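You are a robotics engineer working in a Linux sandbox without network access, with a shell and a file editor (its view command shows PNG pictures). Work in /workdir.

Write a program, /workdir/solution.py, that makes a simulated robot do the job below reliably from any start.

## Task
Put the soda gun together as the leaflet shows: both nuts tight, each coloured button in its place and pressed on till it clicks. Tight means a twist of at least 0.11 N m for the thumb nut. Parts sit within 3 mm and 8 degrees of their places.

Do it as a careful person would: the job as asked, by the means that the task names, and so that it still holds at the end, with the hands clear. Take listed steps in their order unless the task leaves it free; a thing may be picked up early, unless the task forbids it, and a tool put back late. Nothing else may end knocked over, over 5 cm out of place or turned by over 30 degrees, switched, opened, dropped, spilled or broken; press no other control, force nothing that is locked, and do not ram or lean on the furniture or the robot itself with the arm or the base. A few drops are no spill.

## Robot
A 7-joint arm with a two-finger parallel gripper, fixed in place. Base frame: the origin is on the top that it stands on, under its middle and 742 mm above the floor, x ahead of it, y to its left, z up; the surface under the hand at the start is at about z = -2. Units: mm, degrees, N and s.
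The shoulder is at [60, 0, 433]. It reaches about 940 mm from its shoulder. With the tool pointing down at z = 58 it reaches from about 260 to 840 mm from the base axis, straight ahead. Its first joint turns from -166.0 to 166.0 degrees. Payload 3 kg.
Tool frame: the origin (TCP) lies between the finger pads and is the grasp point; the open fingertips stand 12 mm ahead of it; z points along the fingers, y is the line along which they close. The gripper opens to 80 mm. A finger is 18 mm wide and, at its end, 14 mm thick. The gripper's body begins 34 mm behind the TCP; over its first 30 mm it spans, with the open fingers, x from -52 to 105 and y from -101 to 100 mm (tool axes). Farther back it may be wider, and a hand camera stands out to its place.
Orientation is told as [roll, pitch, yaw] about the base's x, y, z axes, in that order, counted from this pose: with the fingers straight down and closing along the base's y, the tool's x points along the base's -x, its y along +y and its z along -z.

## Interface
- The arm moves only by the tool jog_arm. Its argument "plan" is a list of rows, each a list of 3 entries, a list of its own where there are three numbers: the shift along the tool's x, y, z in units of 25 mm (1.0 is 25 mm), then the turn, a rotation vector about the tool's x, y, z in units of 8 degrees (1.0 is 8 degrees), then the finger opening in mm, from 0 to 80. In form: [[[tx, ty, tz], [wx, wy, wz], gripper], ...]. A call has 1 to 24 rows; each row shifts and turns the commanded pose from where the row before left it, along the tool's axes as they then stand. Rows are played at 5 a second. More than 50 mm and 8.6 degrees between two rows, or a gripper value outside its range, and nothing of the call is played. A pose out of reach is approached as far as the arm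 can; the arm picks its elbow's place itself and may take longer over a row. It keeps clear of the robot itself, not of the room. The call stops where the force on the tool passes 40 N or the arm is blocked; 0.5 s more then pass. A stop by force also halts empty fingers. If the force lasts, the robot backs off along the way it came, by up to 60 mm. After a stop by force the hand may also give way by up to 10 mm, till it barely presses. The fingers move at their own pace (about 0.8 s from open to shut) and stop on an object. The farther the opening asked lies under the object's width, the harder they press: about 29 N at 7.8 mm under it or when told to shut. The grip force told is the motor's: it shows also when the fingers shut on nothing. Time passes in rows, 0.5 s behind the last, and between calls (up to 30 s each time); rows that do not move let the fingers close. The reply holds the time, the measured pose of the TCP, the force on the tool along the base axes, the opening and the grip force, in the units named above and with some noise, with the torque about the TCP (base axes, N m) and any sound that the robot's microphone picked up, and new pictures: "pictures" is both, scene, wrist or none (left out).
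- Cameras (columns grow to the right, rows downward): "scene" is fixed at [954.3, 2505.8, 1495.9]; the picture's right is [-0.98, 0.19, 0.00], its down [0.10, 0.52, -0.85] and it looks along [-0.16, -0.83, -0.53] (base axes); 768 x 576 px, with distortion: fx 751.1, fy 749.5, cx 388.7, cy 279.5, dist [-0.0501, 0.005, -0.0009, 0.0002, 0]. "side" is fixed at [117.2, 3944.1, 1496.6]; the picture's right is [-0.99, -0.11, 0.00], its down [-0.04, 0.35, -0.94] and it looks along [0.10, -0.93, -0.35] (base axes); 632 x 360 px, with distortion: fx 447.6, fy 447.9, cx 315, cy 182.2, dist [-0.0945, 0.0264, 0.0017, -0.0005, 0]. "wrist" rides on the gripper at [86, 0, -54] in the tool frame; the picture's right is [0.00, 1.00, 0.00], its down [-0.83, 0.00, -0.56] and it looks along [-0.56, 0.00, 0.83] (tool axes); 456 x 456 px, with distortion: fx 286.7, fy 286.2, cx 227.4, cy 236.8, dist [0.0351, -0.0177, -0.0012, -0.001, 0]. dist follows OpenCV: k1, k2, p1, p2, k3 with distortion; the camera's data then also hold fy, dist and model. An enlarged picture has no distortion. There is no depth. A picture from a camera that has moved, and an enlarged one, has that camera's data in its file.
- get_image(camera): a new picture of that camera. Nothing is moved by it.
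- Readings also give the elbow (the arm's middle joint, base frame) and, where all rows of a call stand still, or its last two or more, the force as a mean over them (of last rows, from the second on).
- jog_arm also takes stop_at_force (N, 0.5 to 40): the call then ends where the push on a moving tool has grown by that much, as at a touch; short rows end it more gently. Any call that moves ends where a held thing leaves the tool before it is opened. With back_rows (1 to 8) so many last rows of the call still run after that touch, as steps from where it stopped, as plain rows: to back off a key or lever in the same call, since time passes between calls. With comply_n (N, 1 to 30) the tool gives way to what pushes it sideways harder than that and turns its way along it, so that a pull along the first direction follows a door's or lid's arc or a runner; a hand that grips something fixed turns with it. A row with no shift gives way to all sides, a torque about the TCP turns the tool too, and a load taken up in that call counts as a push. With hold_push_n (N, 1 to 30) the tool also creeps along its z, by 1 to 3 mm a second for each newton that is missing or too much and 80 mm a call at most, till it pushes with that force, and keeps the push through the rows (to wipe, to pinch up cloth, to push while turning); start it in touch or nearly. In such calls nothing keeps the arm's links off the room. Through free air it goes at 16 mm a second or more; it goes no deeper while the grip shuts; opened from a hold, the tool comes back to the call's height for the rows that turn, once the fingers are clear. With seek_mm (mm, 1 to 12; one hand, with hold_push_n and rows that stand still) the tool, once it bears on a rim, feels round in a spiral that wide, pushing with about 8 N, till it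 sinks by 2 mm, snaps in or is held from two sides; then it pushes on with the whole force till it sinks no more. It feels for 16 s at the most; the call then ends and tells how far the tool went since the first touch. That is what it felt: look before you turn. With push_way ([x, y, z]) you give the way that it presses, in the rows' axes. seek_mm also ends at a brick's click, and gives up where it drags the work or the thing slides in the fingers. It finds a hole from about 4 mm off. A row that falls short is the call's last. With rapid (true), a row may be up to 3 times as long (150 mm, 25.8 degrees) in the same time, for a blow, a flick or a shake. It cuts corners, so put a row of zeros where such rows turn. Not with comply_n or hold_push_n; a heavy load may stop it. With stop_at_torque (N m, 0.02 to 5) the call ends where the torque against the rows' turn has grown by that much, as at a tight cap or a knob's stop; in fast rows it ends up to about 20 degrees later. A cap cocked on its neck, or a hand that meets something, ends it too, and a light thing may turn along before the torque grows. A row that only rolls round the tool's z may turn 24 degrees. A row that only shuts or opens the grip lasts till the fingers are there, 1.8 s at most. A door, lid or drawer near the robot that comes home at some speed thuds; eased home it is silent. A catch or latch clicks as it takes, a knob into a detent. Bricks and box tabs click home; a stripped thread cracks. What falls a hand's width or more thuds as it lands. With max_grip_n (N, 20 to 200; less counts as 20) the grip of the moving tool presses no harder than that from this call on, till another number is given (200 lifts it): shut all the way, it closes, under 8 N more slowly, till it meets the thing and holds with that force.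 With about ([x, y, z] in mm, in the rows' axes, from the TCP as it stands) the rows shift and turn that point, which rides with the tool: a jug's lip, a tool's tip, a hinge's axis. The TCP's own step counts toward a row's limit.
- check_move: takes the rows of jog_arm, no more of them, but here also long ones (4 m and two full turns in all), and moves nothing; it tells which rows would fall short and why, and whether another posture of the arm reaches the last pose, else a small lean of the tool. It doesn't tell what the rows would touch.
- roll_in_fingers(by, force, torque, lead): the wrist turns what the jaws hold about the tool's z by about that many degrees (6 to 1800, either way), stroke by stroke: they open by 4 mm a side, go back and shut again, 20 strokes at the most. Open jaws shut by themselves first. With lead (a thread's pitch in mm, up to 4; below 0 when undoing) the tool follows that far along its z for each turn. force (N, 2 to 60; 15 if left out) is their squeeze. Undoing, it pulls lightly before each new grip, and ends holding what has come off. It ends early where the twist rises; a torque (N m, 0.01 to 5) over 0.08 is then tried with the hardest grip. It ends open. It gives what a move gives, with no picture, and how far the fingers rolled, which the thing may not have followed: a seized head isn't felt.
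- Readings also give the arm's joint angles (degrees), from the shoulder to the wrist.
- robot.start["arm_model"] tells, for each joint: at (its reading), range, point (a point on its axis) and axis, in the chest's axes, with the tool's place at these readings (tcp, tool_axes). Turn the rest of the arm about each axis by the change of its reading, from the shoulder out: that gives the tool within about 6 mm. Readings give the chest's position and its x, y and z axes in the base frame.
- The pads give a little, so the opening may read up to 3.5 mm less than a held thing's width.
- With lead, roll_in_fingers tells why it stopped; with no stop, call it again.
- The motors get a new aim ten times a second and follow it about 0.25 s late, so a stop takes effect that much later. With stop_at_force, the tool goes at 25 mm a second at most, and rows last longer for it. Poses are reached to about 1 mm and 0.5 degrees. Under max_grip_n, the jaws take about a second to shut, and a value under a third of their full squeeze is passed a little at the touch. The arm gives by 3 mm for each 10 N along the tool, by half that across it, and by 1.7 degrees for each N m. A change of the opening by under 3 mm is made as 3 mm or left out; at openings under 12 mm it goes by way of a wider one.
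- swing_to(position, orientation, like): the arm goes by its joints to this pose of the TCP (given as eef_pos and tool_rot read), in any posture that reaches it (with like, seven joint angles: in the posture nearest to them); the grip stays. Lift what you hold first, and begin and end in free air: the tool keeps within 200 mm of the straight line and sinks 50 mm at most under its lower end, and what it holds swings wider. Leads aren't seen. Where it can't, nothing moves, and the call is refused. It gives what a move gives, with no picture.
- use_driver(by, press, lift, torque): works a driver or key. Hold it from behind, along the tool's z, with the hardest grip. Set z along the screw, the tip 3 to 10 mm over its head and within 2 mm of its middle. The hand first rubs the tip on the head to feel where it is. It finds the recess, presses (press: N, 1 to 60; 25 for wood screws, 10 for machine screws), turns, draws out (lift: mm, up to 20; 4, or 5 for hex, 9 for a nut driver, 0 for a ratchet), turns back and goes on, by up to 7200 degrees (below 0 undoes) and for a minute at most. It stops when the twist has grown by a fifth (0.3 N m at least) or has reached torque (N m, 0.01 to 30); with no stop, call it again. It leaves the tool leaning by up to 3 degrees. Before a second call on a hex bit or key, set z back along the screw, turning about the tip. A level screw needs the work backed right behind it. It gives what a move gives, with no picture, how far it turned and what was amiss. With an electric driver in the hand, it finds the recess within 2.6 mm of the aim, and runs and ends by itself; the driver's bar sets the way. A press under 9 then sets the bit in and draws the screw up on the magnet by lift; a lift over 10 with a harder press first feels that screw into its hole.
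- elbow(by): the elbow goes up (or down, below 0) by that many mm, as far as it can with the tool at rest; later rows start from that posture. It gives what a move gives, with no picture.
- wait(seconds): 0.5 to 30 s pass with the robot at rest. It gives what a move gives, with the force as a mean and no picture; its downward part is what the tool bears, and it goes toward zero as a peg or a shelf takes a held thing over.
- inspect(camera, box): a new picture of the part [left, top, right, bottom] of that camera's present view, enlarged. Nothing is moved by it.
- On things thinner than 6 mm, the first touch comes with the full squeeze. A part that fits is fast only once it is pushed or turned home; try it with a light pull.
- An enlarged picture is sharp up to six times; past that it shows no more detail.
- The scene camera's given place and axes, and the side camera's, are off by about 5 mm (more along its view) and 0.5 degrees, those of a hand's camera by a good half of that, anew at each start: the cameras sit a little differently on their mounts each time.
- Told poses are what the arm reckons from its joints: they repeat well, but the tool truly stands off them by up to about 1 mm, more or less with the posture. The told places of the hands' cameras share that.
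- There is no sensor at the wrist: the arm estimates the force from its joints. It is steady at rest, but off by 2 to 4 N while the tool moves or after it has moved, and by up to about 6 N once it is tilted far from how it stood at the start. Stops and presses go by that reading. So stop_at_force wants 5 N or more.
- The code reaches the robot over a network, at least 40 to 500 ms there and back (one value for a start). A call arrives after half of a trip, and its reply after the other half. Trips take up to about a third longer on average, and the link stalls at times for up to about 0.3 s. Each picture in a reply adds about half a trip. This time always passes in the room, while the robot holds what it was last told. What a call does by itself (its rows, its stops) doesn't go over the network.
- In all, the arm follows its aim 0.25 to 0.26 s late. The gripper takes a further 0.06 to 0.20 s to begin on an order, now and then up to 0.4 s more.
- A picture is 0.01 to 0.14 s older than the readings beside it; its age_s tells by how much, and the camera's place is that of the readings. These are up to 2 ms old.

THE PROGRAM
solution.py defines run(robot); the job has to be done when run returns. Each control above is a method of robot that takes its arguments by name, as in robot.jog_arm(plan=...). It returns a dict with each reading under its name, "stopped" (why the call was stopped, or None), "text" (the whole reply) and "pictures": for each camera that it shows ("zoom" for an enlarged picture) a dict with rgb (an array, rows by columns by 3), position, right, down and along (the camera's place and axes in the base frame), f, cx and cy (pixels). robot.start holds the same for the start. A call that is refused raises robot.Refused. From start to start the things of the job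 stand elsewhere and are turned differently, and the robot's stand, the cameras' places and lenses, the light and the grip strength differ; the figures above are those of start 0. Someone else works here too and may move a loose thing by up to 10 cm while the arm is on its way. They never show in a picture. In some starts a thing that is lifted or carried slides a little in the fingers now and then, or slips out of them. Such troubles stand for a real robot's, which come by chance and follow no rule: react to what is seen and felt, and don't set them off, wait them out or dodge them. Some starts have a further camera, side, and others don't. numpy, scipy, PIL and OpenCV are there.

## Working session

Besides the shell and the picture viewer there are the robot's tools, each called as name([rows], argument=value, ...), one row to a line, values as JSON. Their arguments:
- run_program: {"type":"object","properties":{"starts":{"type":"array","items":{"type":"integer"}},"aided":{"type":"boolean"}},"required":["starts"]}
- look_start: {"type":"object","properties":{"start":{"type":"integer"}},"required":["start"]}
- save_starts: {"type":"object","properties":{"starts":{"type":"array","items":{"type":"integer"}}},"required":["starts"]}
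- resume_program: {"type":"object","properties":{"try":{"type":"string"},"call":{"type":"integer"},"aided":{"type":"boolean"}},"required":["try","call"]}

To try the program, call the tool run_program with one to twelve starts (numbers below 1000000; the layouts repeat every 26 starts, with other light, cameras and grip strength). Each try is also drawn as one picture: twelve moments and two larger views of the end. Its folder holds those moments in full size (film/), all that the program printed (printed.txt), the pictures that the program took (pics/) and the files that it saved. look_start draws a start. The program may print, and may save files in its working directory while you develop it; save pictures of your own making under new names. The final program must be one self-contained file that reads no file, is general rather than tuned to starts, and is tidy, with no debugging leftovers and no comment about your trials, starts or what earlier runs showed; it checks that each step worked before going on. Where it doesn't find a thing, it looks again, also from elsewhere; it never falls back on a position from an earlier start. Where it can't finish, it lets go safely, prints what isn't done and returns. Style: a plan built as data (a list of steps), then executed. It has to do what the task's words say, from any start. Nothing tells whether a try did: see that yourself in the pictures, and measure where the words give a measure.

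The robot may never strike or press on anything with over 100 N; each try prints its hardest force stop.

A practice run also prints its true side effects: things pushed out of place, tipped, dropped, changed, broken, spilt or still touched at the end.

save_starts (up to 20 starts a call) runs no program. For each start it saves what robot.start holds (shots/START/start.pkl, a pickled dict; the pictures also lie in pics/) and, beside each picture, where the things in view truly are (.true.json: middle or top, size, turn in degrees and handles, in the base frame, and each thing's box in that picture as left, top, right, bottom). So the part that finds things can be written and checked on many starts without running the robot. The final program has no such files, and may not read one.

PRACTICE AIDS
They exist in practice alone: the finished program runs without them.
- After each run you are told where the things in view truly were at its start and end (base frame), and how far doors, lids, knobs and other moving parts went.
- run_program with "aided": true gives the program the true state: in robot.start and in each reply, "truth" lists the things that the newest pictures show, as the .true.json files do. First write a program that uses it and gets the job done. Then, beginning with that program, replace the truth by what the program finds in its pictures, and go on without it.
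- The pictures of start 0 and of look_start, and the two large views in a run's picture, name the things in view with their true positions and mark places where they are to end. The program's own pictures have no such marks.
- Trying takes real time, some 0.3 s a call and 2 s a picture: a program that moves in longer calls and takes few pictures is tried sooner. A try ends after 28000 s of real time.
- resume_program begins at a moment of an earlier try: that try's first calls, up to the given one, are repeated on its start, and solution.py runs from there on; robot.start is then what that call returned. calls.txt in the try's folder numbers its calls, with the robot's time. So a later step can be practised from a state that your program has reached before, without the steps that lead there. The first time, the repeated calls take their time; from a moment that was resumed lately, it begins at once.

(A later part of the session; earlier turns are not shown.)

```bash
cd /workdir && cat src/70_bench.py src/80_scout.py
```

```text
# ---------------------------------------------------------------- getting about

PALM_SKIN = np.concatenate([solid.skin(12) for solid in PALM])
# Ever wider ways round: least height, least and greatest radius, share of the tilt that is kept.
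DETOURS = ((0, 0, 999, 1), (120, 0, 999, 1), (160, 330, 740, 1), (200, 380, 680, 1),
           (230, 400, 640, 0), (400, 430, 620, 0))


@lru_cache(maxsize=None)
def finger_skin(opening):
    return np.concatenate([solid.skin(5) for solid in fingers(opening)])


def free_sight(point, eyes, solids):
    """How far the lines from the eyes to the point stay from the solids."""
    rays = point + np.geomspace(14, 300, 30)[:, None] * unit(eyes - point)[..., None, :]
    return clearance(rays, solids).min(-1)


class Bench:
    """What is known to stand where."""

    def __init__(self, gun):
        self.gun = gun
        self.table = Frame(gun.origin - GUN_HEIGHT * Z, gun.yaw)
        self.screens = STAND + gun.solids(GUN_BODY)
        self.furniture = self.table.solids([box((-400, 400), (-500, -230), (0, 300))])
        self.low_things = gun.solids(GUN_FITTINGS)
        self.ledges = gun.solids([BASE_PLATE, GUN_HEAD])
        self.unmapped, self.plate_rest, self.loose, self.fitted = [], [], [], []

    def floor(self, points):
        """The height of the table, or of the highest flat thing, under the points."""
        heights = np.full(points.shape[:-1], self.table.origin[2])
        for ledge in self.ledges + [part.solids[0] for part in self.fitted if part.kind is PLATE]:
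            local = (points - ledge.middle) @ ledge.axes
            over = (np.abs(local) < ledge.half)[..., :2].all(-1) & (local[..., 2] > -ledge.half[2])
            heights = np.where(over, heights.clip(ledge.middle[2] + ledge.half[2]), heights)
        return heights

    def add(self, part):
        """Notes a loose part; where the plate is first seen, its rest is under it."""
        self.loose.append(part)
        if part.kind is PLATE and not self.plate_rest:
            self.plate_rest = [solid.moved(part.middle, part.axes) for solid in PLATE_REST]

    def missing(self):
        """The kinds of which not every part is accounted for."""
        known = [part.kind for part in self.loose + self.fitted]
        return [kind for kind in KINDS if known.count(kind) < kind.count]

    @property
    def large_things(self):
        return self.screens + self.furniture

    def obstacles(self, but=()):
        parts = [solid for part in self.loose + self.fitted if part not in but
                 for solid in part.solids]
        return self.large_things + self.unmapped + self.low_things + self.plate_rest + parts

    def taken(self, kind):
        """Where no loose part of that kind can be; the plate may lie across small things."""
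        return self.large_things if kind is PLATE else self.obstacles()


class Pilot:
    """Chooses poses that are clear and within reach, and takes the hand there."""

    def __init__(self, arm, bench):
        self.arm, self.bench = arm, bench
        self.held = None  # the part between the fingers, in the tool's frame

    def open_wide(self):
        if self.held:
            raise Trouble(f"the {self.held.kind.name} is still in the hand")
        if self.arm.width < 75:
            self.arm.grip(80)

    def hand_room(self, place, axes, obstacles, opening, load=None):
        """How far the hand and its load stay from the obstacles, in each of its places."""
        def placed(points):
            return place[:, None] + points @ axes.transpose(0, 2, 1)

        palm, pads = placed(PALM_SKIN), placed(finger_skin(round(opening)))
        top = self.bench.table.origin[2]
        gaps = [clearance(palm, obstacles, 30) - 2, clearance(pads, obstacles, 30),
                palm[..., 2] - top - 2, 6 * (pads[..., 2] - top)]
        if load:
            gaps.append(clearance(placed(load.skin), obstacles, 30) + 6)
        return np.concatenate(gaps, 1).min(1)

    def room_along(self, path, *conditions):
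        """The least of that along straight lines through the poses."""
        def room(poses):
            return self.hand_room(poses[:, :3], hand_axes(*poses[:, 3:].T), *conditions).min()

        at_stops = room(path)
        return at_stops if at_stops < 0.5 or len(path) == 1 else room(stations(path, 9))

    def arm_room(self, postures):
        """How far wrist and forearm stay from the table and the large things, in each posture."""
        place, axes, pivots, hinges = self.arm.linkage.frames(postures)
        pointing, wrist, elbow = axes[..., 2], pivots[:, 5], pivots[:, 3]
        links = np.concatenate([np.linspace(place - 137 * pointing, place - 247 * pointing, 4),
                                np.linspace(wrist, elbow, 6),
                                [wrist + 45 * hinges[:, 5], wrist - 45 * hinges[:, 5]]])
        gaps = clearance(links, self.bench.large_things)
        return np.minimum(gaps, links[..., 2] - self.bench.table.origin[2]).min(0) - 58

    def posture_for(self, path):
        """The best posture at the path's first pose from which the arm can follow it, or None."""
        linkage, rated = self.arm.linkage, []
        ends = linkage.postures_for(path[-1])
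        if len(ends):
            rooms = self.arm_room(ends)
            costs = linkage.discomfort(ends) + 3 * (20 - rooms).clip(0)
            rated = [ends[index] for index in costs.argsort() if rooms[index] > 0]
        starts = (start for end in rated for start in linkage.solve(path[0], end[None])
                  if np.abs(start - end).max() < 40 and self.arm_room(start[None])[0] > 0)
        return next(starts, None)

    def route(self, goal, last, detours):
        """Postures that lead to the goal and its posture, by the first detour that is clear."""
        arm, top = self.arm, self.bench.table.origin[2]
        obstacles = self.bench.obstacles() + [box((-2e3, 2e3), (-2e3, 2e3), (top - 200, top + 40))]

        def rooms(postures):
            place, axes, _, _ = arm.linkage.frames(postures)
            hand = self.hand_room(place, axes, obstacles, arm.width, self.held)
            return np.array([hand.min(), self.arm_room(postures).min()])

        ends = np.array([arm.joints, last])
        ample = np.minimum(20, rooms(ends) - 1)
        scant = ample - np.abs(ample) / 2
        for needed, (height, near, far, lean) in product((ample, scant), detours):
            over = np.array([arm.pose, goal]) * [1, 1, 1, 1, lean]
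            offsets = over[:, :2] - SHOULDER[:2]
            radii = norm(offsets, axis=1, keepdims=True).clip(near, far)
            over[:, :2] = SHOULDER[:2] + radii * unit(offsets)
            over[:, 2] = over[:, 2].clip(top + height)
            stops = [stop for pose, end in zip(over, ends)
                     for stop in arm.linkage.solve(pose, end[None]) if np.abs(stop - end).max() > 1]
            if (rooms(stations([ends[0], *stops, last], 2 / LEVERS)) >= needed).all():
                return [*stops, last]
        return []

    def approach(self, paths, costs, room):
        """Goes to the first pose of the best of the paths, and gives that path's index.

        room(index) tells how many mm a path has to spare; the fewer, the more it costs.
        """
        costs = (costs + strain(paths.reshape(-1, 5)).reshape(len(paths), -1).max(1)
                 + np.abs(wrap(paths[:, 0, 3] - self.arm.pose[3])) / 200)
        queue = sorted((cost, True, index) for index, cost in enumerate(costs) if np.isfinite(cost))
        failed, refusals = np.zeros((0, 5)), 0
        while queue and len(failed) < 150:
            cost, unchecked, index = heapq.heappop(queue)
            path = paths[index]
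            if (np.abs(failed - path[-1]) < [12, 12, 12, 1, 1]).all(1).any():
                continue
            if unchecked:
                spare = room(index)
                if spare > 0.5:
                    heapq.heappush(queue, (cost + max(20 / spare - 2, 0), False, index))
                continue
            posture = self.posture_for(path)
            detours = DETOURS[refusals % len(DETOURS):]
            stops = [] if posture is None else self.route(path[0], posture, detours)
            if not all(map(self.arm.swing, stops)):
                refusals += 1
            elif stops and (len(path) == 1 or self.arm.can_follow(path[1:])):
                return index
            failed = np.r_[failed, path[-1:]]
        raise NoWay("no clear way was found")

    def visit(self, poses, costs):
        """Takes the open hand to the best of the poses that are well above the table."""
        obstacles, top = self.bench.obstacles(), self.bench.table.origin[2]
        self.open_wide()
        self.approach(poses[:, None], np.where(poses[:, 2] > top + 70, costs, np.inf),
                      lambda index: self.room_along(poses[[index]], obstacles, 80) - 10)

    def look(self, point, radius, distance, others=(), side=None):
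        """A slanting picture of the point, from another direction than the other shots."""
        farther, yaws, tilts = choices((0, 60, 130, 230), range(0, 360, 15), range(-20, 31, 10))
        poses = view_poses(point, distance + farther, yaws, tilts)
        eyes, wrists = eyes_at(poses), poses[:, :3] - 260 * hand_axes(yaws, tilts)[..., 2]
        ways = unit(eyes - point)
        hidden = (18 - free_sight(point, eyes, self.bench.large_things)).clip(0)
        astray = 50 - clearance(np.array([eyes, wrists]), self.bench.unmapped, 50).min(0)
        costs = farther / 100 + np.abs(tilts) / 15 + hidden / 2 + astray / 10
        for shot in others:
            costs += 8 * (0.7 - norm(ways - unit(shot.eye - point), axis=1)).clip(0)
        if side is not None:
            costs -= 4 * ways @ side
        self.visit(poses, costs)
        return self.snapshot(point, radius)

    def snapshot(self, point, radius):
        """A picture from here, with all ruled out that stands before the point."""
        shot = self.arm.shoot(point, radius)
        ray = point + np.outer((0, 10), unit(shot.eye - point))
        return shot.hide([solid for solid in self.bench.screens
                          if radius > 120 or np.diff(solid.distance(ray))[0] < 0])


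# ---------------------------------------------------------------- looking about

COLOURS = {"yellow": (180, 150, 55), "orange": (170, 95, 45), "blue": (55, 75, 150),
           "red": (140, 48, 45), "white": (170, 168, 180), "green": (52, 105, 70)}


@dataclass(frozen=True)
class Search:
    """Tiles to picture: their middles in the table's frame, their half size, and from how far."""
    tiles: list
    half: tuple
    distance: float


WHOLE_TABLE = Search([(x, y, 0) for row, y in enumerate((-150, 30, 210))
                      for x in (-365, -135, 95, 325)[::(-1) ** row]], (118, 93), 380)
BY_THE_GUN = Search([(x * side - 60, 45 * side, 0) for side in (1, -1) for x in (-110, 0, 110)],
                    (60, 50), 230)
UNDER_THE_GUN = Search([(x, 0, 0) for x in (-150, -70, -10, 75)], (35, 30), 200)
ON_THE_GUN = Search([(0, 0, GUN_HEIGHT)], (70, 30), 230)


def sight_gun(arm):
    """Looks round from high up till the gun is seen; gives its rough frame and a close picture."""
    def swing_to_any(poses):
        postures = np.concatenate([arm.linkage.postures_for(pose) for pose in poses])
        if len(postures):
            arm.swing(postures[arm.linkage.discomfort(postures).round(-1).argmin()])

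    arm.opening = 80.0
    arm.move(np.r_[arm.place[:2], max(arm.place[2], 430), arm.pose[3:]])
    first = bearing(arm.place - SHOULDER) + 20
    for way in sorted((25, -45, 80), key=lambda angle: abs(angle - first)) + [50, -10, -80]:
        swing_to_any([np.r_[SHOULDER + 430 * heading(way), way, 24]])
        gun = spot_gun(arm.shoot(), GUN_HEIGHT - 4)
        if gun:
            swing_to_any(view_poses(gun.origin, distance, bearing(gun.origin - SHOULDER), 30)
                         for distance in (400, 460, 340))
            shot = arm.shoot(gun.origin, 110)
            gun = spot_gun(shot, gun.origin[2])
        if gun:
            return max((Frame(gun.origin, gun.yaw + half) for half in (0, 180)),
                       key=lambda frame: label_contrast(shot, frame)), shot
    raise Trouble("the gun was not found")


def measure_gun(arm):
    """Circles the gun, to learn both where it is and how the camera sits on the hand."""
    gun, shot = sight_gun(arm)
    pilot, shots, way = Pilot(arm, Bench(gun)), [shot], bearing(gun.origin - SHOULDER)
    changes = choices((0, -40, -80), (0, -15, 15), (0, -10, 10, 20))
    for view in ((260, 0, 0), (170, 0, 30), (150, -75, 0), (160, 5, -15), (150, 85, 0),
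                 (160, 165, -15), (180, 165, 25), (260, 100, 0)):
        distances, yaws, tilts = (changes.T + view).T
        pilot.visit(view_poses(gun.origin, distances, way + yaws, tilts),
                    [0.1, 0.3, 0.4] @ np.abs(changes))
        shots.append(arm.shoot(gun.origin, 60))
    arm.mount, gun = fit_mount(shots, gun)
    return gun


class Scout:
    """Finds what stands on the table."""

    def __init__(self, pilot):
        self.pilot, self.bench = pilot, pilot.bench
        self.last_seen = []  # parts that were lost from sight, as they were last known
        self.sweeps = 0

    def map_furniture(self):
        table, shots = self.bench.table, []
        for x, y in ((-150, -210), (130, -210), (220, -20)):
            shots.append(self.pilot.look(table.at([x, y, 0]), 330, 500, side=table.along(Y) / 2))
        self.bench.furniture, self.bench.unmapped = spot_leaflet(shots, table)
        racks = spot_rack(shots, table)
        self.bench.low_things += racks
        self.bench.ledges += racks

    def sweep(self, search):
        """Pictures each tile from two sides; gives what may be missing parts."""
        table = self.bench.table
        side = heading(table.yaw + 90 + 50 * self.sweeps)
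        self.sweeps += 1
        tiles = [(point, []) for point in table.at(search.tiles)]
        for way in (1, -1):
            for point, shots in tiles[::way]:
                offset = (point - SHOULDER) * [1, 1, 0]
                excess = norm(offset) - np.clip(norm(offset), 200, 830)
                aim, radius = point + 10 * Z - excess * unit(offset), max(search.half) + 30
                with suppress(NoWay):
                    shots.append(self.pilot.look(aim, radius, search.distance, shots, way * side))
        return [part for point, shots in tiles if shots
                for part in recognise(shots, Frame(point, table.yaw), search.half,
                                      self.bench.missing(), self.bench)]

    def examine(self, guess):
        """Looks closely from two sides, or three in doubt; notes and tells if a part is there."""
        shots = []

        def look():
            radius = guess.kind.radius
            shots.append(self.pilot.look(guess.middle, 38 + radius, 165 + radius, shots))
            return shots[-1]

        area = Frame(np.r_[guess.middle[:2], self.bench.floor(guess.middle)], 0)
        kinds, reach = ([PLATE], 45) if guess.kind is PLATE else ([VALVE, NUT, BUTTON], 20)
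        found = recognise([look(), look()], area, (reach, reach), kinds, self.bench)
        for rank, part in enumerate(found):
            good, reach = GOOD[part.kind], part.kind.radius + 12
            if (part.kind in self.bench.missing() and part.score > good
                    and all(norm(part.middle - rival.middle) > reach for rival in found[:rank])
                    and (part.score > good + 0.12 or slide(part, look()).score > good - 0.06)):
                part = right_way_up(part, shots) if part.kind is BUTTON and part.stance else part
                self.bench.add(replace(part, colour=colour_round(part.middle, 3, shots)))
                return True
        return False

    def follow_up(self, guesses):
        """Examines the likeliest guesses, till several in a row have come to nothing."""
        misses = []
        for guess in sorted(guesses, key=lambda part: -part.score):
            if (len(misses) < 6 and guess.score > FAINT and guess.kind in self.bench.missing()
                    and guess.keeps_off(self.bench.taken(guess.kind))
                    and all(norm(guess.middle - miss) > 14 for miss in misses)):
                misses.append(guess.middle)
                with suppress(NoWay):
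                    if self.examine(guess):
                        misses.clear()

    def take_stock(self):
        """Searches for the missing parts: where they were, round there, then everywhere."""
        lost, self.last_seen = self.last_seen, []
        self.follow_up(lost)
        places = [self.bench.table.local(part.middle) * [1, 1, 0] for part in lost]
        nearby = Search(places, (130, 130), 380)
        for search in (nearby, WHOLE_TABLE, BY_THE_GUN, UNDER_THE_GUN, ON_THE_GUN):
            if self.bench.missing() and search.tiles:
                self.follow_up(self.sweep(search))

    def lose(self, part, shift=0):
        """Notes that the part is not where it was thought to be, but perhaps shifted from there."""
        if part in self.bench.loose:
            self.bench.loose.remove(part)
        middle = np.r_[part.middle[:2], self.bench.floor(part.middle) + 10] + shift
        self.last_seen.append(replace(part, middle=middle, score=1.0))

    def known(self, kind, colour):
        """The loose parts of that kind; of buttons, the one of that colour."""
        parts = [part for part in self.bench.loose if part.kind is kind]
        if not (colour and parts):
            return parts
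        buttons = parts + [part for part in self.bench.fitted if part.kind is kind]
        hues = hue([part.colour for part in buttons])
        gaps = norm(hues[:, None] - hue(list(COLOURS.values())), axis=2)
        wanted = list(COLOURS).index(colour)
        return [buttons[index] for index, match in zip(*linear_sum_assignment(gaps ** 2))
                if match == wanted and gaps[index, match] < 0.65 and index < len(parts)]

    def find(self, kind, colour):
        """The same, after a search if one is needed."""
        if kind in self.bench.missing():
            self.take_stock()
        if not self.known(kind, colour):
            for doubtful in self.known(kind, None):
                self.lose(doubtful)
            raise Trouble(f"the {kind.name} was not found")
        return self.known(kind, colour)
```

```bash
cd /workdir && cat src/85_handler.py
```

```text
# ---------------------------------------------------------------- picking up and putting down

GRIP_TILTS = (0, 15, -15, 28, -28, 38, 45, 52)
REST_TILTS = (-28, 52)  # at which the hand can set a part on the table
# Ways out of a grip: first backward and upward by these, then straight up.
WAYS_OUT = np.array([(0, 25), (22, 22), (35, 4), (55, 2)])
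# What it costs to hold a part so that it is upright at that tilt; the dear ones need a second grip.
LEAN_COSTS = ((-180, 60), (-128, 36), (-48, 30), (-38, 6), (-28, 0), (55, 0), (75, 8), (85, 30),
              (152, 30), (180, 60))
# What it costs to close the fingers that far askew to a part on its side; at 90 they take its ends.
SKEW_COSTS = ((0, 0), (20, 60), (40, 130), (55, 200), (70, 160), (90, 100))
# With what opening, and where across the fingertips, a part is touched to shift it; best first.
FINGERTIPS = np.array([(0, 0), (0, -10), (0, 10), *product([80], (-47, 47, -43, 43, -51, 51))])
LIFT = 55.0
TOUCH = 7.0


def upright_tilt(axis):
    """The hand's tilt at which an axis, given in the tool's frame, points up."""
    return np.degrees(np.arctan2(axis[..., 0], -axis[..., 2]))


def rest_tilt(held):
    """The hand's tilt for setting the part down: on its foot if it will stand, else on its side."""
    tilt = upright_tilt(held.axis)
    if abs(tilt - tilt.clip(*REST_TILTS)) > 65 * held.kind.radius / held.kind.height:
        tilt -= 90 * np.sign(tilt)
    return tilt.clip(*REST_TILTS)


def grip_yaws(part, gun):
    """The yaws at which the fingers can close on the part, and by how much each is askew to it.

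    Among them are those square to the gun, at which the fingers get farthest under it.
    """
    if part.kind is PLATE:
        return choices(bearing(part.axes[:, 0]) + np.array([0, 180]), [0])
    if part.stance:
        return choices(gun.yaw + np.arange(0, 360, 10), [0])
    along, turns = bearing(part.axis), choices((0, 180), (0, 20, -20, 40, -40, 70, -70, 90)).sum(0)
    yaws = np.r_[along + turns, gun.yaw + np.arange(0, 360, 90)]
    return yaws, np.abs(wrap(2 * (yaws - along))) / 2


def grips(part, gun):
    """All ways to take the part: the paths down to it, the openings for them, and their costs."""
    kind, headings = part.kind, np.transpose(grip_yaws(part, gun))
    asides = range(-55, 56, 11) if kind is PLATE else (0, -5, 5)
    hold, facing, way, tilts, aside, margin, shallow = choices(
        range(len(kind.holds)), range(len(headings)), range(len(WAYS_OUT)),
        GRIP_TILTS, asides, (18, 7), [0] if part.stance else [0, 1]).astype(int)
    (low, high, width), (yaws, skews) = np.array(kind.holds)[hold].T, headings[facing].T
    forward = heading(yaws)
    if part.stance:
        tips = part.at((low + 2.5 if part.stance > 0 else high - 2.5)[:, None])
        sideways = heading(yaws + 90)
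        tips[:, 2] -= aside * (forward @ part.axis) + width / 2 * np.abs(sideways @ part.axis)
    else:
        heights = np.where(skews > 45, kind.height / 2, 0.4 * low + 0.6 * high)
        tips = part.at(heights[:, None]) - np.outer(np.where(shallow, 2, kind.radius - 2), Z)
    axes = hand_axes(yaws, tilts)
    pads = tips + np.outer(9 * np.abs(axes[:, 2]).sum(1), Z) + aside[:, None] * forward
    backward, upward = WAYS_OUT[way].T
    back = (backward * np.sign(tilts + 1))[:, None] * forward
    poses = poses_for(pads, 3 * Z, yaws, tilts)
    near = shifted(poses, back + np.outer(upward, Z))
    paths = np.stack([shifted(poses, back + LIFT * Z), near, poses], 1)
    costs = (3 * hold + np.abs(tilts) / 8 + np.abs(aside) / 2 + 1.5 * way + 1.5 * (margin < 10)
             + 40 * shallow + 3 * (kind is BUTTON) * (tilts != 0)
             + np.interp(skews, *zip(*SKEW_COSTS))
             + np.interp(upright_tilt(part.axis @ axes), *zip(*LEAN_COSTS)) * (skews < 45))
    if kind is PLATE and abs(part.axes[2, 1]) > 0.3:
        costs += np.inf  # so steep that the fingers would flip it
    across, along, _ = np.abs(heading(skews)).T
    return paths, across * width + along * kind.height + margin, costs


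def squeezed(held):
    """A part in the tool's frame, once the pads have centred it and, if they can, squared it."""
    skew = np.degrees(np.arcsin(held.axis[1].clip(-1, 1)))
    skew *= abs(skew) < {VALVE: 55, PLATE: 0}.get(held.kind, 10)
    return held.nudged(np.r_[-held.middle[1] * Y, skew * unit(np.cross(Y, held.axis))])


class Handler:
    """Takes parts from the table, and lowers them on to things."""

    def __init__(self, pilot, scout):
        self.pilot, self.scout, self.arm, self.bench = pilot, scout, pilot.arm, pilot.bench
        self.way_out, self.clear_height = [], None  # back to free air: through these poses, then up
        self.attempts = np.zeros((0, 5))  # the poses at which grips missed and drags ended

    def repeats(self, poses, distance, angle):
        """How many of the earlier attempts were within that distance and angle of each pose."""
        gaps = poses[:, None] - self.attempts
        turns = np.abs(wrap(2 * gaps[..., 3])) / 2
        return ((norm(gaps[..., :3], axis=2) <= distance) & (turns <= angle)).sum(1)

    def pick(self, part):
        """Takes the part, after a last look from above the grip unless it was just found anew."""
        arm, pilot = self.arm, self.pilot
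        paths, openings, costs = grips(part, self.bench.gun)
        repeats = self.repeats(paths[:, -1], 20, 12)
        obstacles = self.bench.obstacles(but=[part])
        hidden = free_sight(part.middle, eyes_at(paths[:, 0]), obstacles) < 6

        def room(index):
            load = part.relative_to(paths[index, -1, :3], hand_axes(*paths[index, -1, 3:]))
            return pilot.room_along(paths[index], obstacles, openings[index], load)

        pilot.open_wide()
        index = pilot.approach(paths, np.where(repeats > 1, np.inf, costs + 3 * hidden), room)
        self.bench.loose.remove(part)
        try:
            seen = part if hidden[index] or repeats[index] else self.look_again(part)
            hover, near, pose = shifted(paths[index], seen.middle - part.middle)
            self.way_out, self.clear_height = [near], hover[2]
            arm.grip(openings[index])
            arm.move(near, shifted(pose, 3 * unit(near - pose)[:3]), stop_at_force=12)
            arm.move(pose, step=1.5, stop_at_force=12)
            held = seen.relative_to(arm.place, arm.axes)
            arm.grip(0)
            if not 0.6 * part.kind.holds[0][2] < arm.width < openings[index] - 3:
                raise Trouble(f"the fingers missed the {part.kind.name}")
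        except Trouble:
            self.attempts = np.r_[self.attempts, paths[index, -1:]]
            self.scout.lose(part)
            arm.grip(openings[index])
            raise
        pilot.held = squeezed(held)
        self.rise()

    def drag_costs(self, part, shifts):
        """Low for short shifts that give the fingers room and push no other part along."""
        bench, (paths, openings, _) = self.bench, grips(part, self.bench.gun)
        obstacles, fixtures = bench.obstacles(but=[part]), bench.obstacles(but=bench.loose)
        poses = np.unique(paths[paths[:, -1, 4] == 0, -1], axis=0)
        poses = poses[::len(poses) // 60 + 1]

        def meets(solids, shift):
            gaps = clearance(part.skin + np.linspace(0, shift, 6)[:, None], solids)
            return (gaps < gaps[0].clip(max=0) - 2).any()

        def cost(shift):
            rooms = self.pilot.hand_room(poses[:, :3] + shift, hand_axes(*poses[:, 3:].T),
                                         obstacles, openings[0])
            return norm(shift) / 8 - 2 * min(rooms.max(), 5) + 25 * meets(obstacles, shift)

        return np.array([np.inf if meets(fixtures, shift) else cost(shift) for shift in shifts])

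    def drag(self, part):
        """Shifts a part that cannot be gripped toward open ground.

        A fingertip pushes it from behind or, where there is no room for that, draws it by its top.
        """
        arm, pilot, obstacles = self.arm, self.pilot, self.bench.obstacles(but=[part])
        scale = 2.5 if part.kind is PLATE else 1
        lengths, ways = choices((16, 30, 44, 70, 100), range(0, 360, 30))
        shifts = lengths[:, None] * heading(ways + grip_yaws(part, self.bench.gun)[0][0])
        which, turns, aside, spot, on_top = choices(
            range(len(shifts)), range(0, 360, 15), (0, -5, 5), range(len(FINGERTIPS)),
            (0, 1)).astype(int)
        (openings, across), offsets = FINGERTIPS[spot].T, part.middle - part.skin
        in_line = np.abs(offsets @ np.cross(Z, unit(shifts)).T) < 16
        run_ups = (in_line * (offsets @ unit(shifts).T)).max(0) + 18
        behind = part.middle - run_ups[:, None] * unit(shifts)
        top = part.middle + (part.kind.height / 2 if part.stance else part.kind.radius) * Z
        tips = np.c_[scale * aside, across, np.full(len(spot), 12)]
        poses = poses_for(np.where(on_top[:, None], top, behind[which]), tips,
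                          bearing(shifts)[which] + turns, 0 * turns)
        strokes = shifts[which] + np.outer(1 - on_top, [7, 7, 0]) * unit(shifts)[which]
        paths = np.stack([shifted(poses, LIFT * Z), poses, shifted(poses, strokes)], 1)
        repeats = self.repeats(paths[:, -1], 25, 90)
        costs = (self.drag_costs(part, shifts)[which] + np.abs(aside) / 4 + spot + 15 * repeats
                 + np.where(on_top, 14, 20 * np.abs(heading(2 * turns)[:, 1])))

        def room(index):
            path, opening = paths[index], openings[index]
            if on_top[index]:
                path = np.r_[path, shifted(path[2:], LIFT * Z)]
            elif pilot.room_along(path[1:2], part.solids, opening) < 2:
                return 0
            return pilot.room_along(path, obstacles, opening)

        index = pilot.approach(paths, np.where(repeats > 2, np.inf, costs), room)
        hover, pose, end = paths[index]
        self.attempts = np.r_[self.attempts, [end]]
        self.scout.lose(part, shifts[which[index]] / (1 + on_top[index]))
        self.clear_height, sink = hover[2], 1.5 * scale * on_top[index] * Z
        arm.grip(openings[index])
        arm.move(shifted(pose, 9 * Z), stop_at_force=12)
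        arm.go(shifted(pose, -4 * sink), step=0.6, stop_at_force=5)
        if arm.place[2] > pose[2] + 7:
            raise Trouble(f"something is in the way of the {part.kind.name}")
        self.way_out = [] if on_top[index] else [arm.pose]
        arm.move(shifted(arm.pose, strokes[index] - sink), step=3, stop_at_force=20)
        self.rise()

    def look_again(self, part):
        """The part as it is seen from here."""
        shot = self.pilot.snapshot(part.middle, 22 + part.kind.radius)
        seen = refine(slide(part, shot, 3, Z), [shot], ON_TABLE[:3], (1, 0.5))
        if seen.score < FAIR or norm(seen.middle - part.middle) > 3:
            raise Trouble(f"the {part.kind.name} is no longer where it was")
        return seen

    def check_grip(self):
        """Looks how the held part sits between the fingers."""
        arm = self.arm
        part = self.pilot.held.moved(arm.place, arm.axes)
        shot = arm.shoot(part.middle, 20 + part.kind.radius)
        closing, still = arm.axes[:, 1], np.zeros(3)
        freedom = np.array([np.r_[np.cross(closing, Z), still], np.r_[closing / 2, still],
                            np.r_[still, 2 * closing], np.r_[2 * Z, still]])
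        seen = refine(part, [shot], freedom[:3])
        best = seen.score + 0.1
        for lean in range(-40, 41, 8):
            slid = slide(part.nudged(np.r_[still, lean * closing]), shot, 12)
            slid = refine(slid, [shot], freedom, (0.7, 0.4))
            if slid.score - abs(lean) / 150 > best:
                seen, best = slid, slid.score - abs(lean) / 150
        if seen.score < FAINT:
            raise Trouble(f"the {part.kind.name} does not sit well in the fingers")
        self.pilot.held = seen.relative_to(arm.place, arm.axes)

    def carry(self, targets, yaws, tilt, opening, costs=0):
        """Brings the held part's middle above the best of the targets, and gives that target."""
        held, obstacles = self.pilot.held, self.bench.obstacles()
        poses = poses_for(targets, held.middle, yaws, np.full(len(yaws), tilt))
        paths = np.stack([shifted(poses, LIFT * Z), poses], 1)
        return targets[self.pilot.approach(
            paths, costs, lambda index: self.pilot.room_along(paths[index], obstacles, opening))]

    def lower(self, target, tilt, free, depth):
        """Lowers the held part: quickly till free mm above the target, then feeling its way."""
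        arm = self.arm
        pose = poses_for(target, self.pilot.held.middle, bearing(arm.aim_axes[:, 1]) - 90, tilt)
        self.clear_height = pose[2] + LIFT
        arm.move(shifted(pose, (free + 15) * Z), shifted(pose, (free + 2) * Z), step=12)
        arm.move(shifted(pose, free * Z), step=1.5)
        arm.go(shifted(pose, (free - depth) * Z), step=1.2, stop_at_force=TOUCH)

    def height_above(self, target):
        return (self.arm.place + self.arm.axes @ self.pilot.held.middle - target)[2]

    def feel_in(self):
        """Feels round for the seat, with a part that bears on its rim."""
        self.arm.hold_still(3, hold_push_n=8, seek_mm=4, push_way=(-Z @ self.arm.axes).tolist())

    def let_go(self, opening):
        self.arm.grip(opening)
        self.pilot.held = None
        self.rise()

    def rise(self):
        """Takes the hand back into free air."""
        if self.clear_height is not None:
            poses = self.way_out or [np.r_[self.arm.aim_place, self.arm.pose[3:]]]
            self.way_out = []
            above = np.r_[poses[-1][:2], self.clear_height, poses[-1][3:]]
            self.arm.move(*poses, above, step=12, stop_at_force=25)
            self.clear_height = None

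    def set_down(self, tilt):
        """Puts the held part on a free spot of the table, from where it can be taken anew."""
        held, table, up = self.pilot.held, self.bench.table, hand_axes(0, tilt)[2]
        lowest = ((held.middle - finger_skin(0)) @ up).max() + 1.5
        height = max(lowest, abs(up @ held.axis) * held.kind.height / 2
                     + norm(np.cross(up, held.axis)) * held.kind.radius)
        xs, ys, yaws = choices(range(-360, 361, 40), range(-160, 241, 40), range(0, 360, 45))
        spots = table.at(np.c_[xs, ys, np.full(len(xs), height)])
        obstacles = self.bench.obstacles()
        free = clearance(spots, obstacles, 200) - held.kind.radius
        cramped = 170 - clearance(spots + 70 * Z, self.bench.large_things, 170)
        awkward = np.abs(norm((spots - SHOULDER)[:, :2], axis=1) - 480)
        costs = (70 - free).clip(0) / 8 + cramped / 12 + np.hypot(xs, ys) / 150 + awkward / 70
        opening = self.arm.width + 20
        spot = self.carry(spots, yaws, tilt, opening, np.where(free > 25, costs, np.inf))
        self.lower(spot, tilt, 10, 10 + height - lowest)
        self.scout.lose(replace(held, middle=spot))
        self.let_go(opening)

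    def put_back(self):
        """Lowers the held part on to whatever is below it, and lets it go there."""
        arm = self.arm
        self.clear_height = arm.place[2]
        arm.go(shifted(arm.pose, (self.bench.table.origin - arm.place) * Z), step=2,
               stop_at_force=TOUCH)
        self.scout.lose(self.pilot.held.moved(arm.place, arm.axes))
        self.let_go(arm.width + 10)

    def recover(self):
        """Gets the hand back into free air, and empties it."""
        self.arm.hold_still(2)
        if self.pilot.held and self.arm.width < 4:
            self.scout.lose(self.pilot.held.moved(self.arm.place, self.arm.axes))
            self.pilot.held = None
        self.rise()
        if self.pilot.held:
            with suppress(Trouble):
                self.check_grip()
            for tilt in (rest_tilt(self.pilot.held), 0):
                with suppress(NoWay):
                    self.set_down(tilt)
                    return
            self.put_back()
```

```bash
cd /workdir && cat src/90_fitter.py; cat tmp/build.py; cat tmp/under.py; cat tmp/fake.py
```

```text
# ---------------------------------------------------------------- putting the gun together

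TIGHT = 0.11  # N m
PRESS = 33.0
TRIES = 16


@dataclass(frozen=True)
class Fitting:
    """How a kind of part goes on. Heights are counted from where the part ends up.

    entry: where it first meets the gun.
    release: down to where the fingers take it.
    caught: below which it is surely in or on its seat.
    rest: the most that is left once it is let go.
    score: above which the pictures show it on its seat, and not the bare seat.
    """
    entry: float
    release: float
    caught: float
    rest: float
    opening: float
    score: float = FAIR


FITTINGS = {VALVE: Fitting(18, 8, 14, 3, 18, 0.43), PLATE: Fitting(18, -2, 6, 2.5, 68),
            NUT: Fitting(9, 2, 7.6, 8.2, 27), BUTTON: Fitting(8, 0, 5, 4.5, 22)}


@dataclass(frozen=True)
class Seat:
    """Where the foot of a part ends up, in the gun's frame."""
    kind: object
    foot: tuple
    colour: str = None


class Fitter:
    """The actions that the plan is made of. Each raises Trouble unless it is seen to work."""

    def __init__(self, robot):
        self.arm = Arm(robot)
        self.bench = self.pilot = self.scout = self.handler = None
        self.offered = {}  # the part that was last carried toward each seat

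    def find_gun(self):
        self.bench = Bench(measure_gun(self.arm))
        self.pilot = Pilot(self.arm, self.bench)
        self.scout = Scout(self.pilot)
        self.handler = Handler(self.pilot, self.scout)
        self.scout.map_furniture()

    def seated(self, seat):
        """The part as it is to end up."""
        return standing(seat.kind, self.bench.gun.at(seat.foot), self.bench.gun.yaw)

    def height_on(self, seat, limit):
        """How much too high the part on the seat is; infinite if none is seen there.

        As long as that seems to be over the limit, the seat is pictured from another side.
        """
        part = replace(self.seated(seat), sunk=-1 - seat.foot[2])
        top, radius = part.at(seat.kind.height), 18 + seat.kind.radius
        shots, height = [], np.inf
        while height > limit and len(shots) < 3:
            shots.append(self.pilot.look(top, radius, 170, shots) if shots
                         else self.pilot.snapshot(top, radius))
            toward = unit(shots[-1].eye - top) * [1, 1, 0]
            seen = likeliest(slide(part.moved(lift * Z, np.eye(3)), shots[-1], 2, toward)
                             for lift in (0, 3, 6))
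            if seen.score > FITTINGS[seat.kind].score and norm(toward) > 0.37:
                height = min(height, (seen.middle - part.middle)[2])
        return height

    def fetch(self, seat):
        """Takes a part for the seat, the one with most room round it first."""
        bench, parts = self.bench, self.scout.find(seat.kind, seat.colour)
        parts.sort(key=lambda one: -clearance(one.middle + 15 * Z, bench.obstacles(but=[one])))
        for part in parts:
            with suppress(NoWay):
                self.handler.pick(part)
                return
        for part in parts:
            with suppress(NoWay):
                self.handler.drag(part)
                raise Trouble(f"the {seat.kind.name} had to be shifted clear first")
        raise Trouble(f"the fingers cannot get at the {seat.kind.name}")

    def offer(self, seat):
        """Lowers the held part on to its seat, and lets it go once it has caught."""
        handler, pilot, fitting = self.handler, self.pilot, FITTINGS[seat.kind]
        if abs(pilot.held.axis[1]) > 0.05 or norm(pilot.held.middle) > 30:
            raise Trouble(f"the {seat.kind.name} needs a better grip")
        self.offered[seat] = pilot.held
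        target = self.seated(seat).middle
        yaws = self.bench.gun.yaw + np.arange(0, 360, 180 if seat.kind is PLATE else 7.5)
        handler.carry(np.tile(target + max(fitting.release, 0) * Z, (len(yaws), 1)), yaws,
                      upright_tilt(pilot.held.axis), fitting.opening)
        handler.check_grip()
        tilt = upright_tilt(pilot.held.axis)
        if abs(tilt - self.arm.pose[4]) > 12:
            raise Trouble(f"the {seat.kind.name} has turned in the fingers")
        handler.lower(target, tilt, fitting.entry + 4, fitting.entry + 4 - fitting.release)
        if handler.height_above(target) > fitting.caught:
            handler.feel_in()
        if handler.height_above(target) > fitting.caught:
            raise Trouble(f"the {seat.kind.name} did not go on")
        handler.let_go(fitting.opening)

    def put_on(self, seat):
        """Fetches a part and puts it on its seat."""
        rest = FITTINGS[seat.kind].rest
        if seat not in self.offered or self.height_on(seat, rest) > rest:
            self.fetch(seat)
            self.offer(seat)
            if self.height_on(seat, rest) > rest:
                self.scout.lose(self.seated(seat))
                raise Trouble(f"the {seat.kind.name} is not on its seat")
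        self.bench.fitted.append(replace(self.seated(seat), colour=self.offered[seat].colour))

    def reach_down(self, tips, opening):
        """Brings the upright fingers' tips down to that point, and gives their pose."""
        self.arm.grip(opening)
        yaws = self.arm.pose[3] + np.arange(0, 360, 15)
        poses = poses_for(tips, 12 * Z, yaws, 0 * yaws)
        paths = np.stack([shifted(poses, 45 * Z), poses], 1)
        solids = self.bench.large_things
        _, pose = paths[self.pilot.approach(
            paths, 0, lambda index: self.pilot.room_along(paths[index], solids, opening))]
        self.handler.clear_height = pose[2] + 45
        self.arm.move(shifted(pose, 14 * Z), step=12)
        self.arm.move(pose, step=3, stop_at_force=12)
        return pose

    def run_down(self, seat):
        """Rolls the nut down its stud, till it is seen on the plate and the twist has risen."""
        firm, rest = False, FITTINGS[NUT].rest
        for _ in range(8):
            height = self.height_on(seat, 1.5 if firm else rest)
            if firm and height <= 1.5:
                return
            if height > rest:
                self.bench.fitted.pop()
                self.put_on(seat)
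            self.reach_down(self.seated(seat).at(15 + np.clip(height, 0, 5) / 2), 32)
            firm = self.arm.roll(by=900, lead=0.8, torque=TIGHT + 0.03)
            self.arm.wind_back()
            self.handler.rise()
        raise Trouble("the nut does not go down")

    def tighten(self, seat):
        """Turns the nut on with the hardest grip till the fingers slip, then tries its twist."""
        arm = self.arm
        self.reach_down(self.seated(seat).at(14.2), 29)
        for _ in range(4):
            arm.wind_back()
            arm.grip(0)
            arm.twist(180)
            arm.grip(29)
        firm = arm.roll(by=360, force=40, torque=TIGHT + 0.015)
        self.handler.rise()
        if not firm:
            raise Trouble("the nut is not tight yet")

    def press(self, seat):
        """Presses the button on with the shut fingers, and listens for its click."""
        self.arm.heard = ""
        pose = self.reach_down(self.seated(seat).at(BUTTON.height + 6), 0)
        self.arm.go(shifted(pose, -23 * Z), step=1.05, stop_at_force=PRESS)
        self.handler.rise()
        limit = 2.5 if "snap" in self.arm.heard or "click" in self.arm.heard else 0.8
        if self.height_on(seat, limit) > limit:
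            raise Trouble("the button has not clicked home")

    def stand_clear(self):
        self.pilot.look(self.bench.gun.origin, 100, 330)

    def recover(self):
        if self.handler:
            self.handler.recover()


@dataclass(frozen=True)
class Step:
    name: str
    action: object
    arguments: tuple = ()


def make_plan():
    """The leaflet's steps, in its order."""
    valves = [Seat(VALVE, tuple(bore - 18 * Z)) for bore in BORES]
    nuts = [Seat(NUT, tuple(stud + 6 * Z)) for stud in STUDS]
    buttons = [Seat(BUTTON, tuple(bore + 10 * Z), colour) for bore, colour in zip(BORES, COLOURS)]
    plan = [Step("find the gun", Fitter.find_gun)]
    for number, seat in enumerate(valves, 1):
        plan += [Step(f"put in valve {number}", Fitter.put_on, (seat,))]
    plan += [Step("put on the button plate", Fitter.put_on, (Seat(PLATE, (0, 0, 0)),))]
    for number, seat in enumerate(nuts, 1):
        plan += [Step(f"put on thumb nut {number}", Fitter.put_on, (seat,)),
                 Step(f"run down thumb nut {number}", Fitter.run_down, (seat,)),
                 Step(f"tighten thumb nut {number}", Fitter.tighten, (seat,))]
    for seat in buttons:
        plan += [Step(f"put on the {seat.colour} button", Fitter.put_on, (seat,)),
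                 Step(f"press the {seat.colour} button home", Fitter.press, (seat,))]
    return plan + [Step("take the hand away", Fitter.stand_clear)]


def carry_out(step, fitter, setbacks):
    """Tries the step several times, and tells whether it was done."""
    for attempt in range(TRIES):
        try:
            if attempt:
                fitter.recover()
            step.action(fitter, *step.arguments)
            return True
        except setbacks as setback:
            print(f"{step.name}: {setback}")
    with suppress(*setbacks):
        fitter.recover()
    return False


def run(robot):
    fitter, plan = Fitter(robot), make_plan()
    for index, step in enumerate(plan):
        if not carry_out(step, fitter, (Trouble, robot.Refused)):
            print("Not done: " + "; ".join(left.name for left in plan[index:]))
            return
    print("The soda gun is put together.")
"""build.py [stop=..] [resume=RUN:stepname] [tries=N] [extra=file]"""
import sys,glob,pickle,base64
o=dict(a.split('=',1) for a in sys.argv[1:])
s=''.join(open(f).read() for f in sorted(glob.glob('/workdir/src/*.py')))+open('/workdir/dev/hook.py').read()+open('/workdir/dev/main.py').read()
s+='STOP=%r\n'%o.get('stop')
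if 'resume' in o:
    run,step=o['resume'].split(':'); S=pickle.load(open('/workdir/runs/%s/extra.pkl'%run,'rb'))['snap']
    n=[k for k,v in S.items() if step in v['step']][0]; print('resume call',n,S[n]['step'])
    s+='import base64\nRESUME=pickle.loads(base64.b64decode(%r))\n'%base64.b64encode(pickle.dumps(S[n]))
else: s+='RESUME=None\n'
if 'tries' in o: s+='TRIES=%s\n'%o['tries']
if 'extra' in o: s+=open(o['extra']).read()
open('/workdir/solution.py','w').write(s); compile(s,'solution.py','exec')

def low(f):
    g=f.bench.gun
    for x,az in [(x,az) for az in (90,50,130,-90,-50,-130) for x in (50,-100)]:
        d,t,dy=choices((230,300,380),(-32,-26,-20,-10),(0,-10,10))
        with suppress(NoWay):
            p=g.at([x,0,-50]); f.pilot.visit(view_poses(p,d,g.yaw+az+180+dy,t),d/100+t/4+abs(dy)/10); f.arm.shoot(p,80)
def make_plan(): return [Step('find the gun',Fitter.find_gun),Step('low',low)]
__name__='x'
exec(open('/workdir/tmp/p1.py').read())
START=pickle.load(open(glob.glob('/workdir/shots/*/start.pkl')[0],'rb'))
class Done(Exception): pass
class FakeArm(Arm):
    def __init__(s):
        s.linkage=Linkage(START); s.width=s.opening=80.; s.set(np.array(START['joint angles'],float)); s.log=[]
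    def set(s,q):
        s.joints=q; (s.place,),(s.axes,),_,_=s.linkage.frames(q[None]); s.aim_place,s.aim_axes=s.place,s.axes
    def grip(s,o): s.width=s.opening=float(o)
    def swing(s,q): s.set(q); return True
    def can_follow(s,p): return True
def fake(b):
    arm=FakeArm(); pilot=Pilot(arm,b); sc=Scout(pilot); h=Handler(pilot,sc)
    ap=pilot.approach
    def approach(paths,costs,room):
        i=ap(paths,costs,room); raise Done(paths[i],np.broadcast_to(costs,len(paths))[i],room(i))
    pilot.approach=approach
    return h
def attempt(b,fn,*a):
    t=time.time()
    try: fn(*a)
    except NoWay: return 'NOWAY %.0fs'%(time.time()-t)
    except Done as d:
        p,c,r=d.args; L=b.gun.local(p[:,:3]).round()
        return 'ok cost %.0f room %.1f at %s -> %s yaw %.0f tilt %.0f %.0fs'%(c,r,L[1],L[2],wrap(p[1,3]-b.gun.yaw),p[1,4],time.time()-t)
```

```bash
cd /workdir && kill -- -$(cat /tmp/bash_jobs.1000/700cf1ed04d6/pid) 2>/dev/null; cat dev/main.py; cat dev/hook.py; ls runs | tail -30; cat runs/044_start525/printed.txt | head -40; sed -n 640,700p runs/044_start525/calls.txt | cut -c1-200
```

```text
import traceback
STATE={}; SNAP={}
def print(*a):
    builtins.print(*a); dbg('PRINT',*a)
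def P(p):
    g=STATE['f'].bench.gun
    return '%s%+d %s s%.2f'%(p.kind.name,p.stance,g.local(p.middle).round(1),p.score)
def pack(p): return dict(p.__dict__,kind=p.kind.name)
def unpack(d): return Part(**dict(d,kind={k.name:k for k in KINDS}[d['kind']]))
def trace(cls,name,after=None):
    f=getattr(cls,name)
    def g(self,*a,**k):
        old=TAG[0]; TAG[0]=name
        dbg('>',name,*[P(x) if isinstance(x,Part) else '' for x in a])
        try: r=f(self,*a,**k)
        finally: TAG[0]=old
        if after: dbg('<',name,after(self,r))
        return r
    setattr(cls,name,g)
def H(s,r=None):
    h=s.pilot.held
    return 'held %s lean %.0f'%(h.middle.round(1),upright_tilt(h.axis)) if h else ''
trace(Scout,'sweep',lambda s,r:' | '.join(P(p) for p in sorted(r,key=lambda p:-p.score)[:24] if p.score>0.2))
trace(Scout,'map_furniture'); trace(Scout,'examine',lambda s,r:P(s.bench.loose[-1])+' %s'%s.bench.loose[-1].colour.round() if r else 'NOTHING')
trace(Handler,'pick',H); trace(Handler,'look_again',lambda s,r:P(r)); trace(Handler,'check_grip',H); trace(Handler,'feel_in'); trace(Handler,'set_down'); trace(Handler,'recover')
trace(Handler,'height_above',lambda s,r:'%.1f'%r); trace(Fitter,'height_on',lambda s,r:'%.1f s%.2f'%(r,STATE['best'].score))
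if hasattr(Handler,'drag'): trace(Handler,'drag')
_refine=refine
def refine(part,shots,*a):
    r=_refine(part,shots,*a)
    if TAG[0]=='examine' and r.score>0.3:
        dbg('  refine',len(shots),P(r),'d',r.middle-part.middle)
    if TAG[0] in('look_again','examine') and LOG: LOG[-1].setdefault('parts',[]).append((pack(part),pack(r)))
    return r
_cg=Handler.check_grip
def cg(s):
    p=s.pilot.held.moved(s.arm.place,s.arm.axes)
    try: _cg(s)
    finally: LOG[-1]['parts']=[(pack(p),pack(s.pilot.held.moved(s.arm.place,s.arm.axes)))]
Handler.check_grip=cg
_likeliest=likeliest
def likeliest(parts):
    r=STATE['best']=_likeliest(parts)
    if TAG[0]=='height_on': LOG[-1].setdefault('parts',[]).append((pack(r),pack(r)))
    return r
_carry=carry_out
def carry_out(step,f,sb):
    STATE['f']=f; n=f.arm.robot.n
    if f.bench:
        b=f.bench
        SNAP[n]=dict(step=step.name,mount=f.arm.mount,gun=(b.gun.origin,b.gun.yaw),fur=[s.__dict__ for s in b.furniture],low=[s.__dict__ for s in b.low_things],rest=[s.__dict__ for s in b.plate_rest],loose=[pack(p) for p in b.loose],fitted=[pack(p) for p in b.fitted])
    if RESUME and not STATE.get('on'):
        if step.name!=RESUME['step']: return True
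        STATE['on']=1; R=RESUME; f.arm.mount=R['mount']; b=f.bench=Bench(Frame(*R['gun'])); b.furniture=[Solid(**s) for s in R['fur']]; b.low_things=[Solid(**s) for s in R['low']]
        b.plate_rest=[Solid(**s) for s in R.get('rest',[])]
        b.loose=[unpack(p) for p in R['loose']]; b.fitted=[unpack(p) for p in R['fitted']]
        f.pilot=Pilot(f.arm,b); f.scout=Scout(f.pilot); f.handler=Handler(f.pilot,f.scout)
    if STOP and STOP in step.name: return False
    dbg('STEP',step.name,'call',n,'real %.0f'%(time.time()-T0)); TAG[0]=step.name
    return _carry(step,f,sb)
_run=run
def run(robot):
    try: _run(Spy(robot))
    except Exception as e:
        dbg(traceback.format_exc()); print('CRASH',repr(e))
    f=STATE['f']; dbg('END real %.0f'%(time.time()-T0))
    save(snap=SNAP,**(dict(mount=f.arm.mount,gun=(f.bench.gun.origin,f.bench.gun.yaw)) if f.bench else {}))

import pickle, time, builtins
np.set_printoptions(precision=2, suppress=True, linewidth=200, legacy='1.25')
LOG=[]; TAG=['']; T0=time.time()
def dbg(*a):
    with open('dbg.txt','a') as f: builtins.print(*a,file=f)
class Spy:
    def __init__(s,robot):
        s.r=robot; s.start=robot.start; s.Refused=robot.Refused; s.last=robot.start; s.n=0; s.truth={}
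        if 'wrist' not in (robot.start.get('pictures') or {}):
            s.start=dict(robot.start,pictures=robot.get_image(camera='wrist')['pictures'])
    def __getattr__(s,name):
        def call(**k):
            s.n+=1
            try: r=getattr(s.r,name)(**k)
            except s.Refused as e:
                dbg('   #%d'%s.n,'REFUSED',name,{a:b for a,b in k.items() if a!='plan'},e); raise
            if 'eef_pos' in r:
                s.last=r
                ex=[l[:330] for l in r['text'].split('\n') if l.split(':')[0] not in ('t','eef_pos','tool_rot','ft_force','torque','width','gripper_force','joint angles','elbow','chest position','chest axes','mean force',"joints allow a turn about the tool's z of")]
                dbg('   #%d'%s.n,r['t'],name if name!='jog_arm' else 'jog%d g%g'%(len(k['plan']),k['plan'][-1][2]),{a:(np.round(b,1).tolist() if a!='like' else np.round(b).astype(int).tolist()) for a,b in k.items() if a not in('plan','orientation')} or '',r['eef_pos'],r['tool_rot'],'F',r['ft_force'],'Tz',r['torque'][2],'w',r['width'],r['gripper_force'],'q',[int(q) for q in r['joint angles']],*ex)
            elif name=='check_move': dbg('   #%d'%s.n,'check',r['text'][:200])
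            for kind,v in (r.get('pictures') or {}).items():
                l=dict(v,rgb=cv2.imencode('.png',v['rgb'])[1],kind=kind,tag=TAG[0],p=np.array(s.last['eef_pos']),rot=s.last['tool_rot'],q=s.last['joint angles'],width=s.last['width'],truth=r.get('truth'),call=s.n)
                LOG.append(l); dbg('   #%d'%s.n,'pic',len(LOG)-1,TAG[0])
            return r
        return call
def save(**extra):
    pickle.dump(LOG,open('log.pkl','wb')); pickle.dump(extra,open('extra.pkl','wb'))
042_start337
042_start433
042_start435
043_start364
043_start366
043_start368
043_start371
043_start374
043_start375
043_start377
043_start381
043_start384
043_start386
043_start388
043_start389
044_start520
044_start521
044_start522
044_start523
044_start524
044_start525
044_start526
044_start527
044_start528
044_start529
044_start530
044_start531
045_start525
046_start368
046_start525
put on the red button: the held thing left the tool; the commanded pose is now the measured one
put on the red button: the button was not found
put on the red button: the button was not found
put on the red button: the button was not found
put on the red button: the button was not found
put on the red button: the button was not found
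put on the red button: the button was not found
put on the red button: the button was not found
put on the red button: the button was not found
put on the red button: the button was not found
put on the red button: the button was not found
put on the red button: the button was not found
put on the red button: the button was not found
put on the red button: the button was not found
put on the red button: the button was not found
put on the red button: the button was not found
Not done: put on the red button; press the red button home; put on the white button; press the white button home; put on the green button; press the green button home; take the hand away
640 1235.6 s jog_arm
641 1237.2 s swing_to
642 1238.7 s swing_to
643 1238.8 s check_move
644 1239.9 s wait
645 1240.0 s inspect
646 1241.5 s jog_arm
647 1244.2 s jog_arm
648 1245.2 s jog_arm
649 1246.4 s jog_arm
650 1249.2 s jog_arm
651 1251.7 s swing_to
652 1253.2 s swing_to
653 1254.2 s jog_arm
654 1255.3 s wait
655 1255.4 s inspect
656 1257.3 s jog_arm
657 1258.7 s swing_to
658 1259.8 s wait
659 1259.9 s inspect
660 1262.9 s swing_to
661 1264.0 s wait
662 1264.1 s inspect
663 1265.8 s swing_to
664 1266.7 s swing_to
665 1267.8 s wait
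666 1267.9 s inspect
667 1270.6 s swing_to
668 1271.7 s wait
669 1271.8 s inspect
670 1275.2 s swing_to
671 1276.3 s wait
672 1276.4 s inspect
673 1280.6 s swing_to
674 1281.7 s wait
675 1281.8 s inspect
676 1287.9 s swing_to
677 1289.0 s wait
678 1289.1 s inspect
679 1293.3 s swing_to
680 1294.4 s wait
681 1294.5 s inspect
682 1296.5 s swing_to
683 1299.0 s swing_to
684 1300.1 s wait
685 1300.2 s inspect
686 1302.3 s swing_to
687 1303.4 s wait
688 1303.5 s inspect
689 1306.1 s swing_to
690 1307.2 s wait
691 1307.3 s inspect
692 1309.5 s swing_to
693 1310.6 s wait
694 1310.7 s inspect
695 1312.2 s swing_to
696 1313.3 s wait
697 1313.4 s inspect
698 1316.4 s swing_to
699 1317.5 s wait
700 1317.6 s inspect
```

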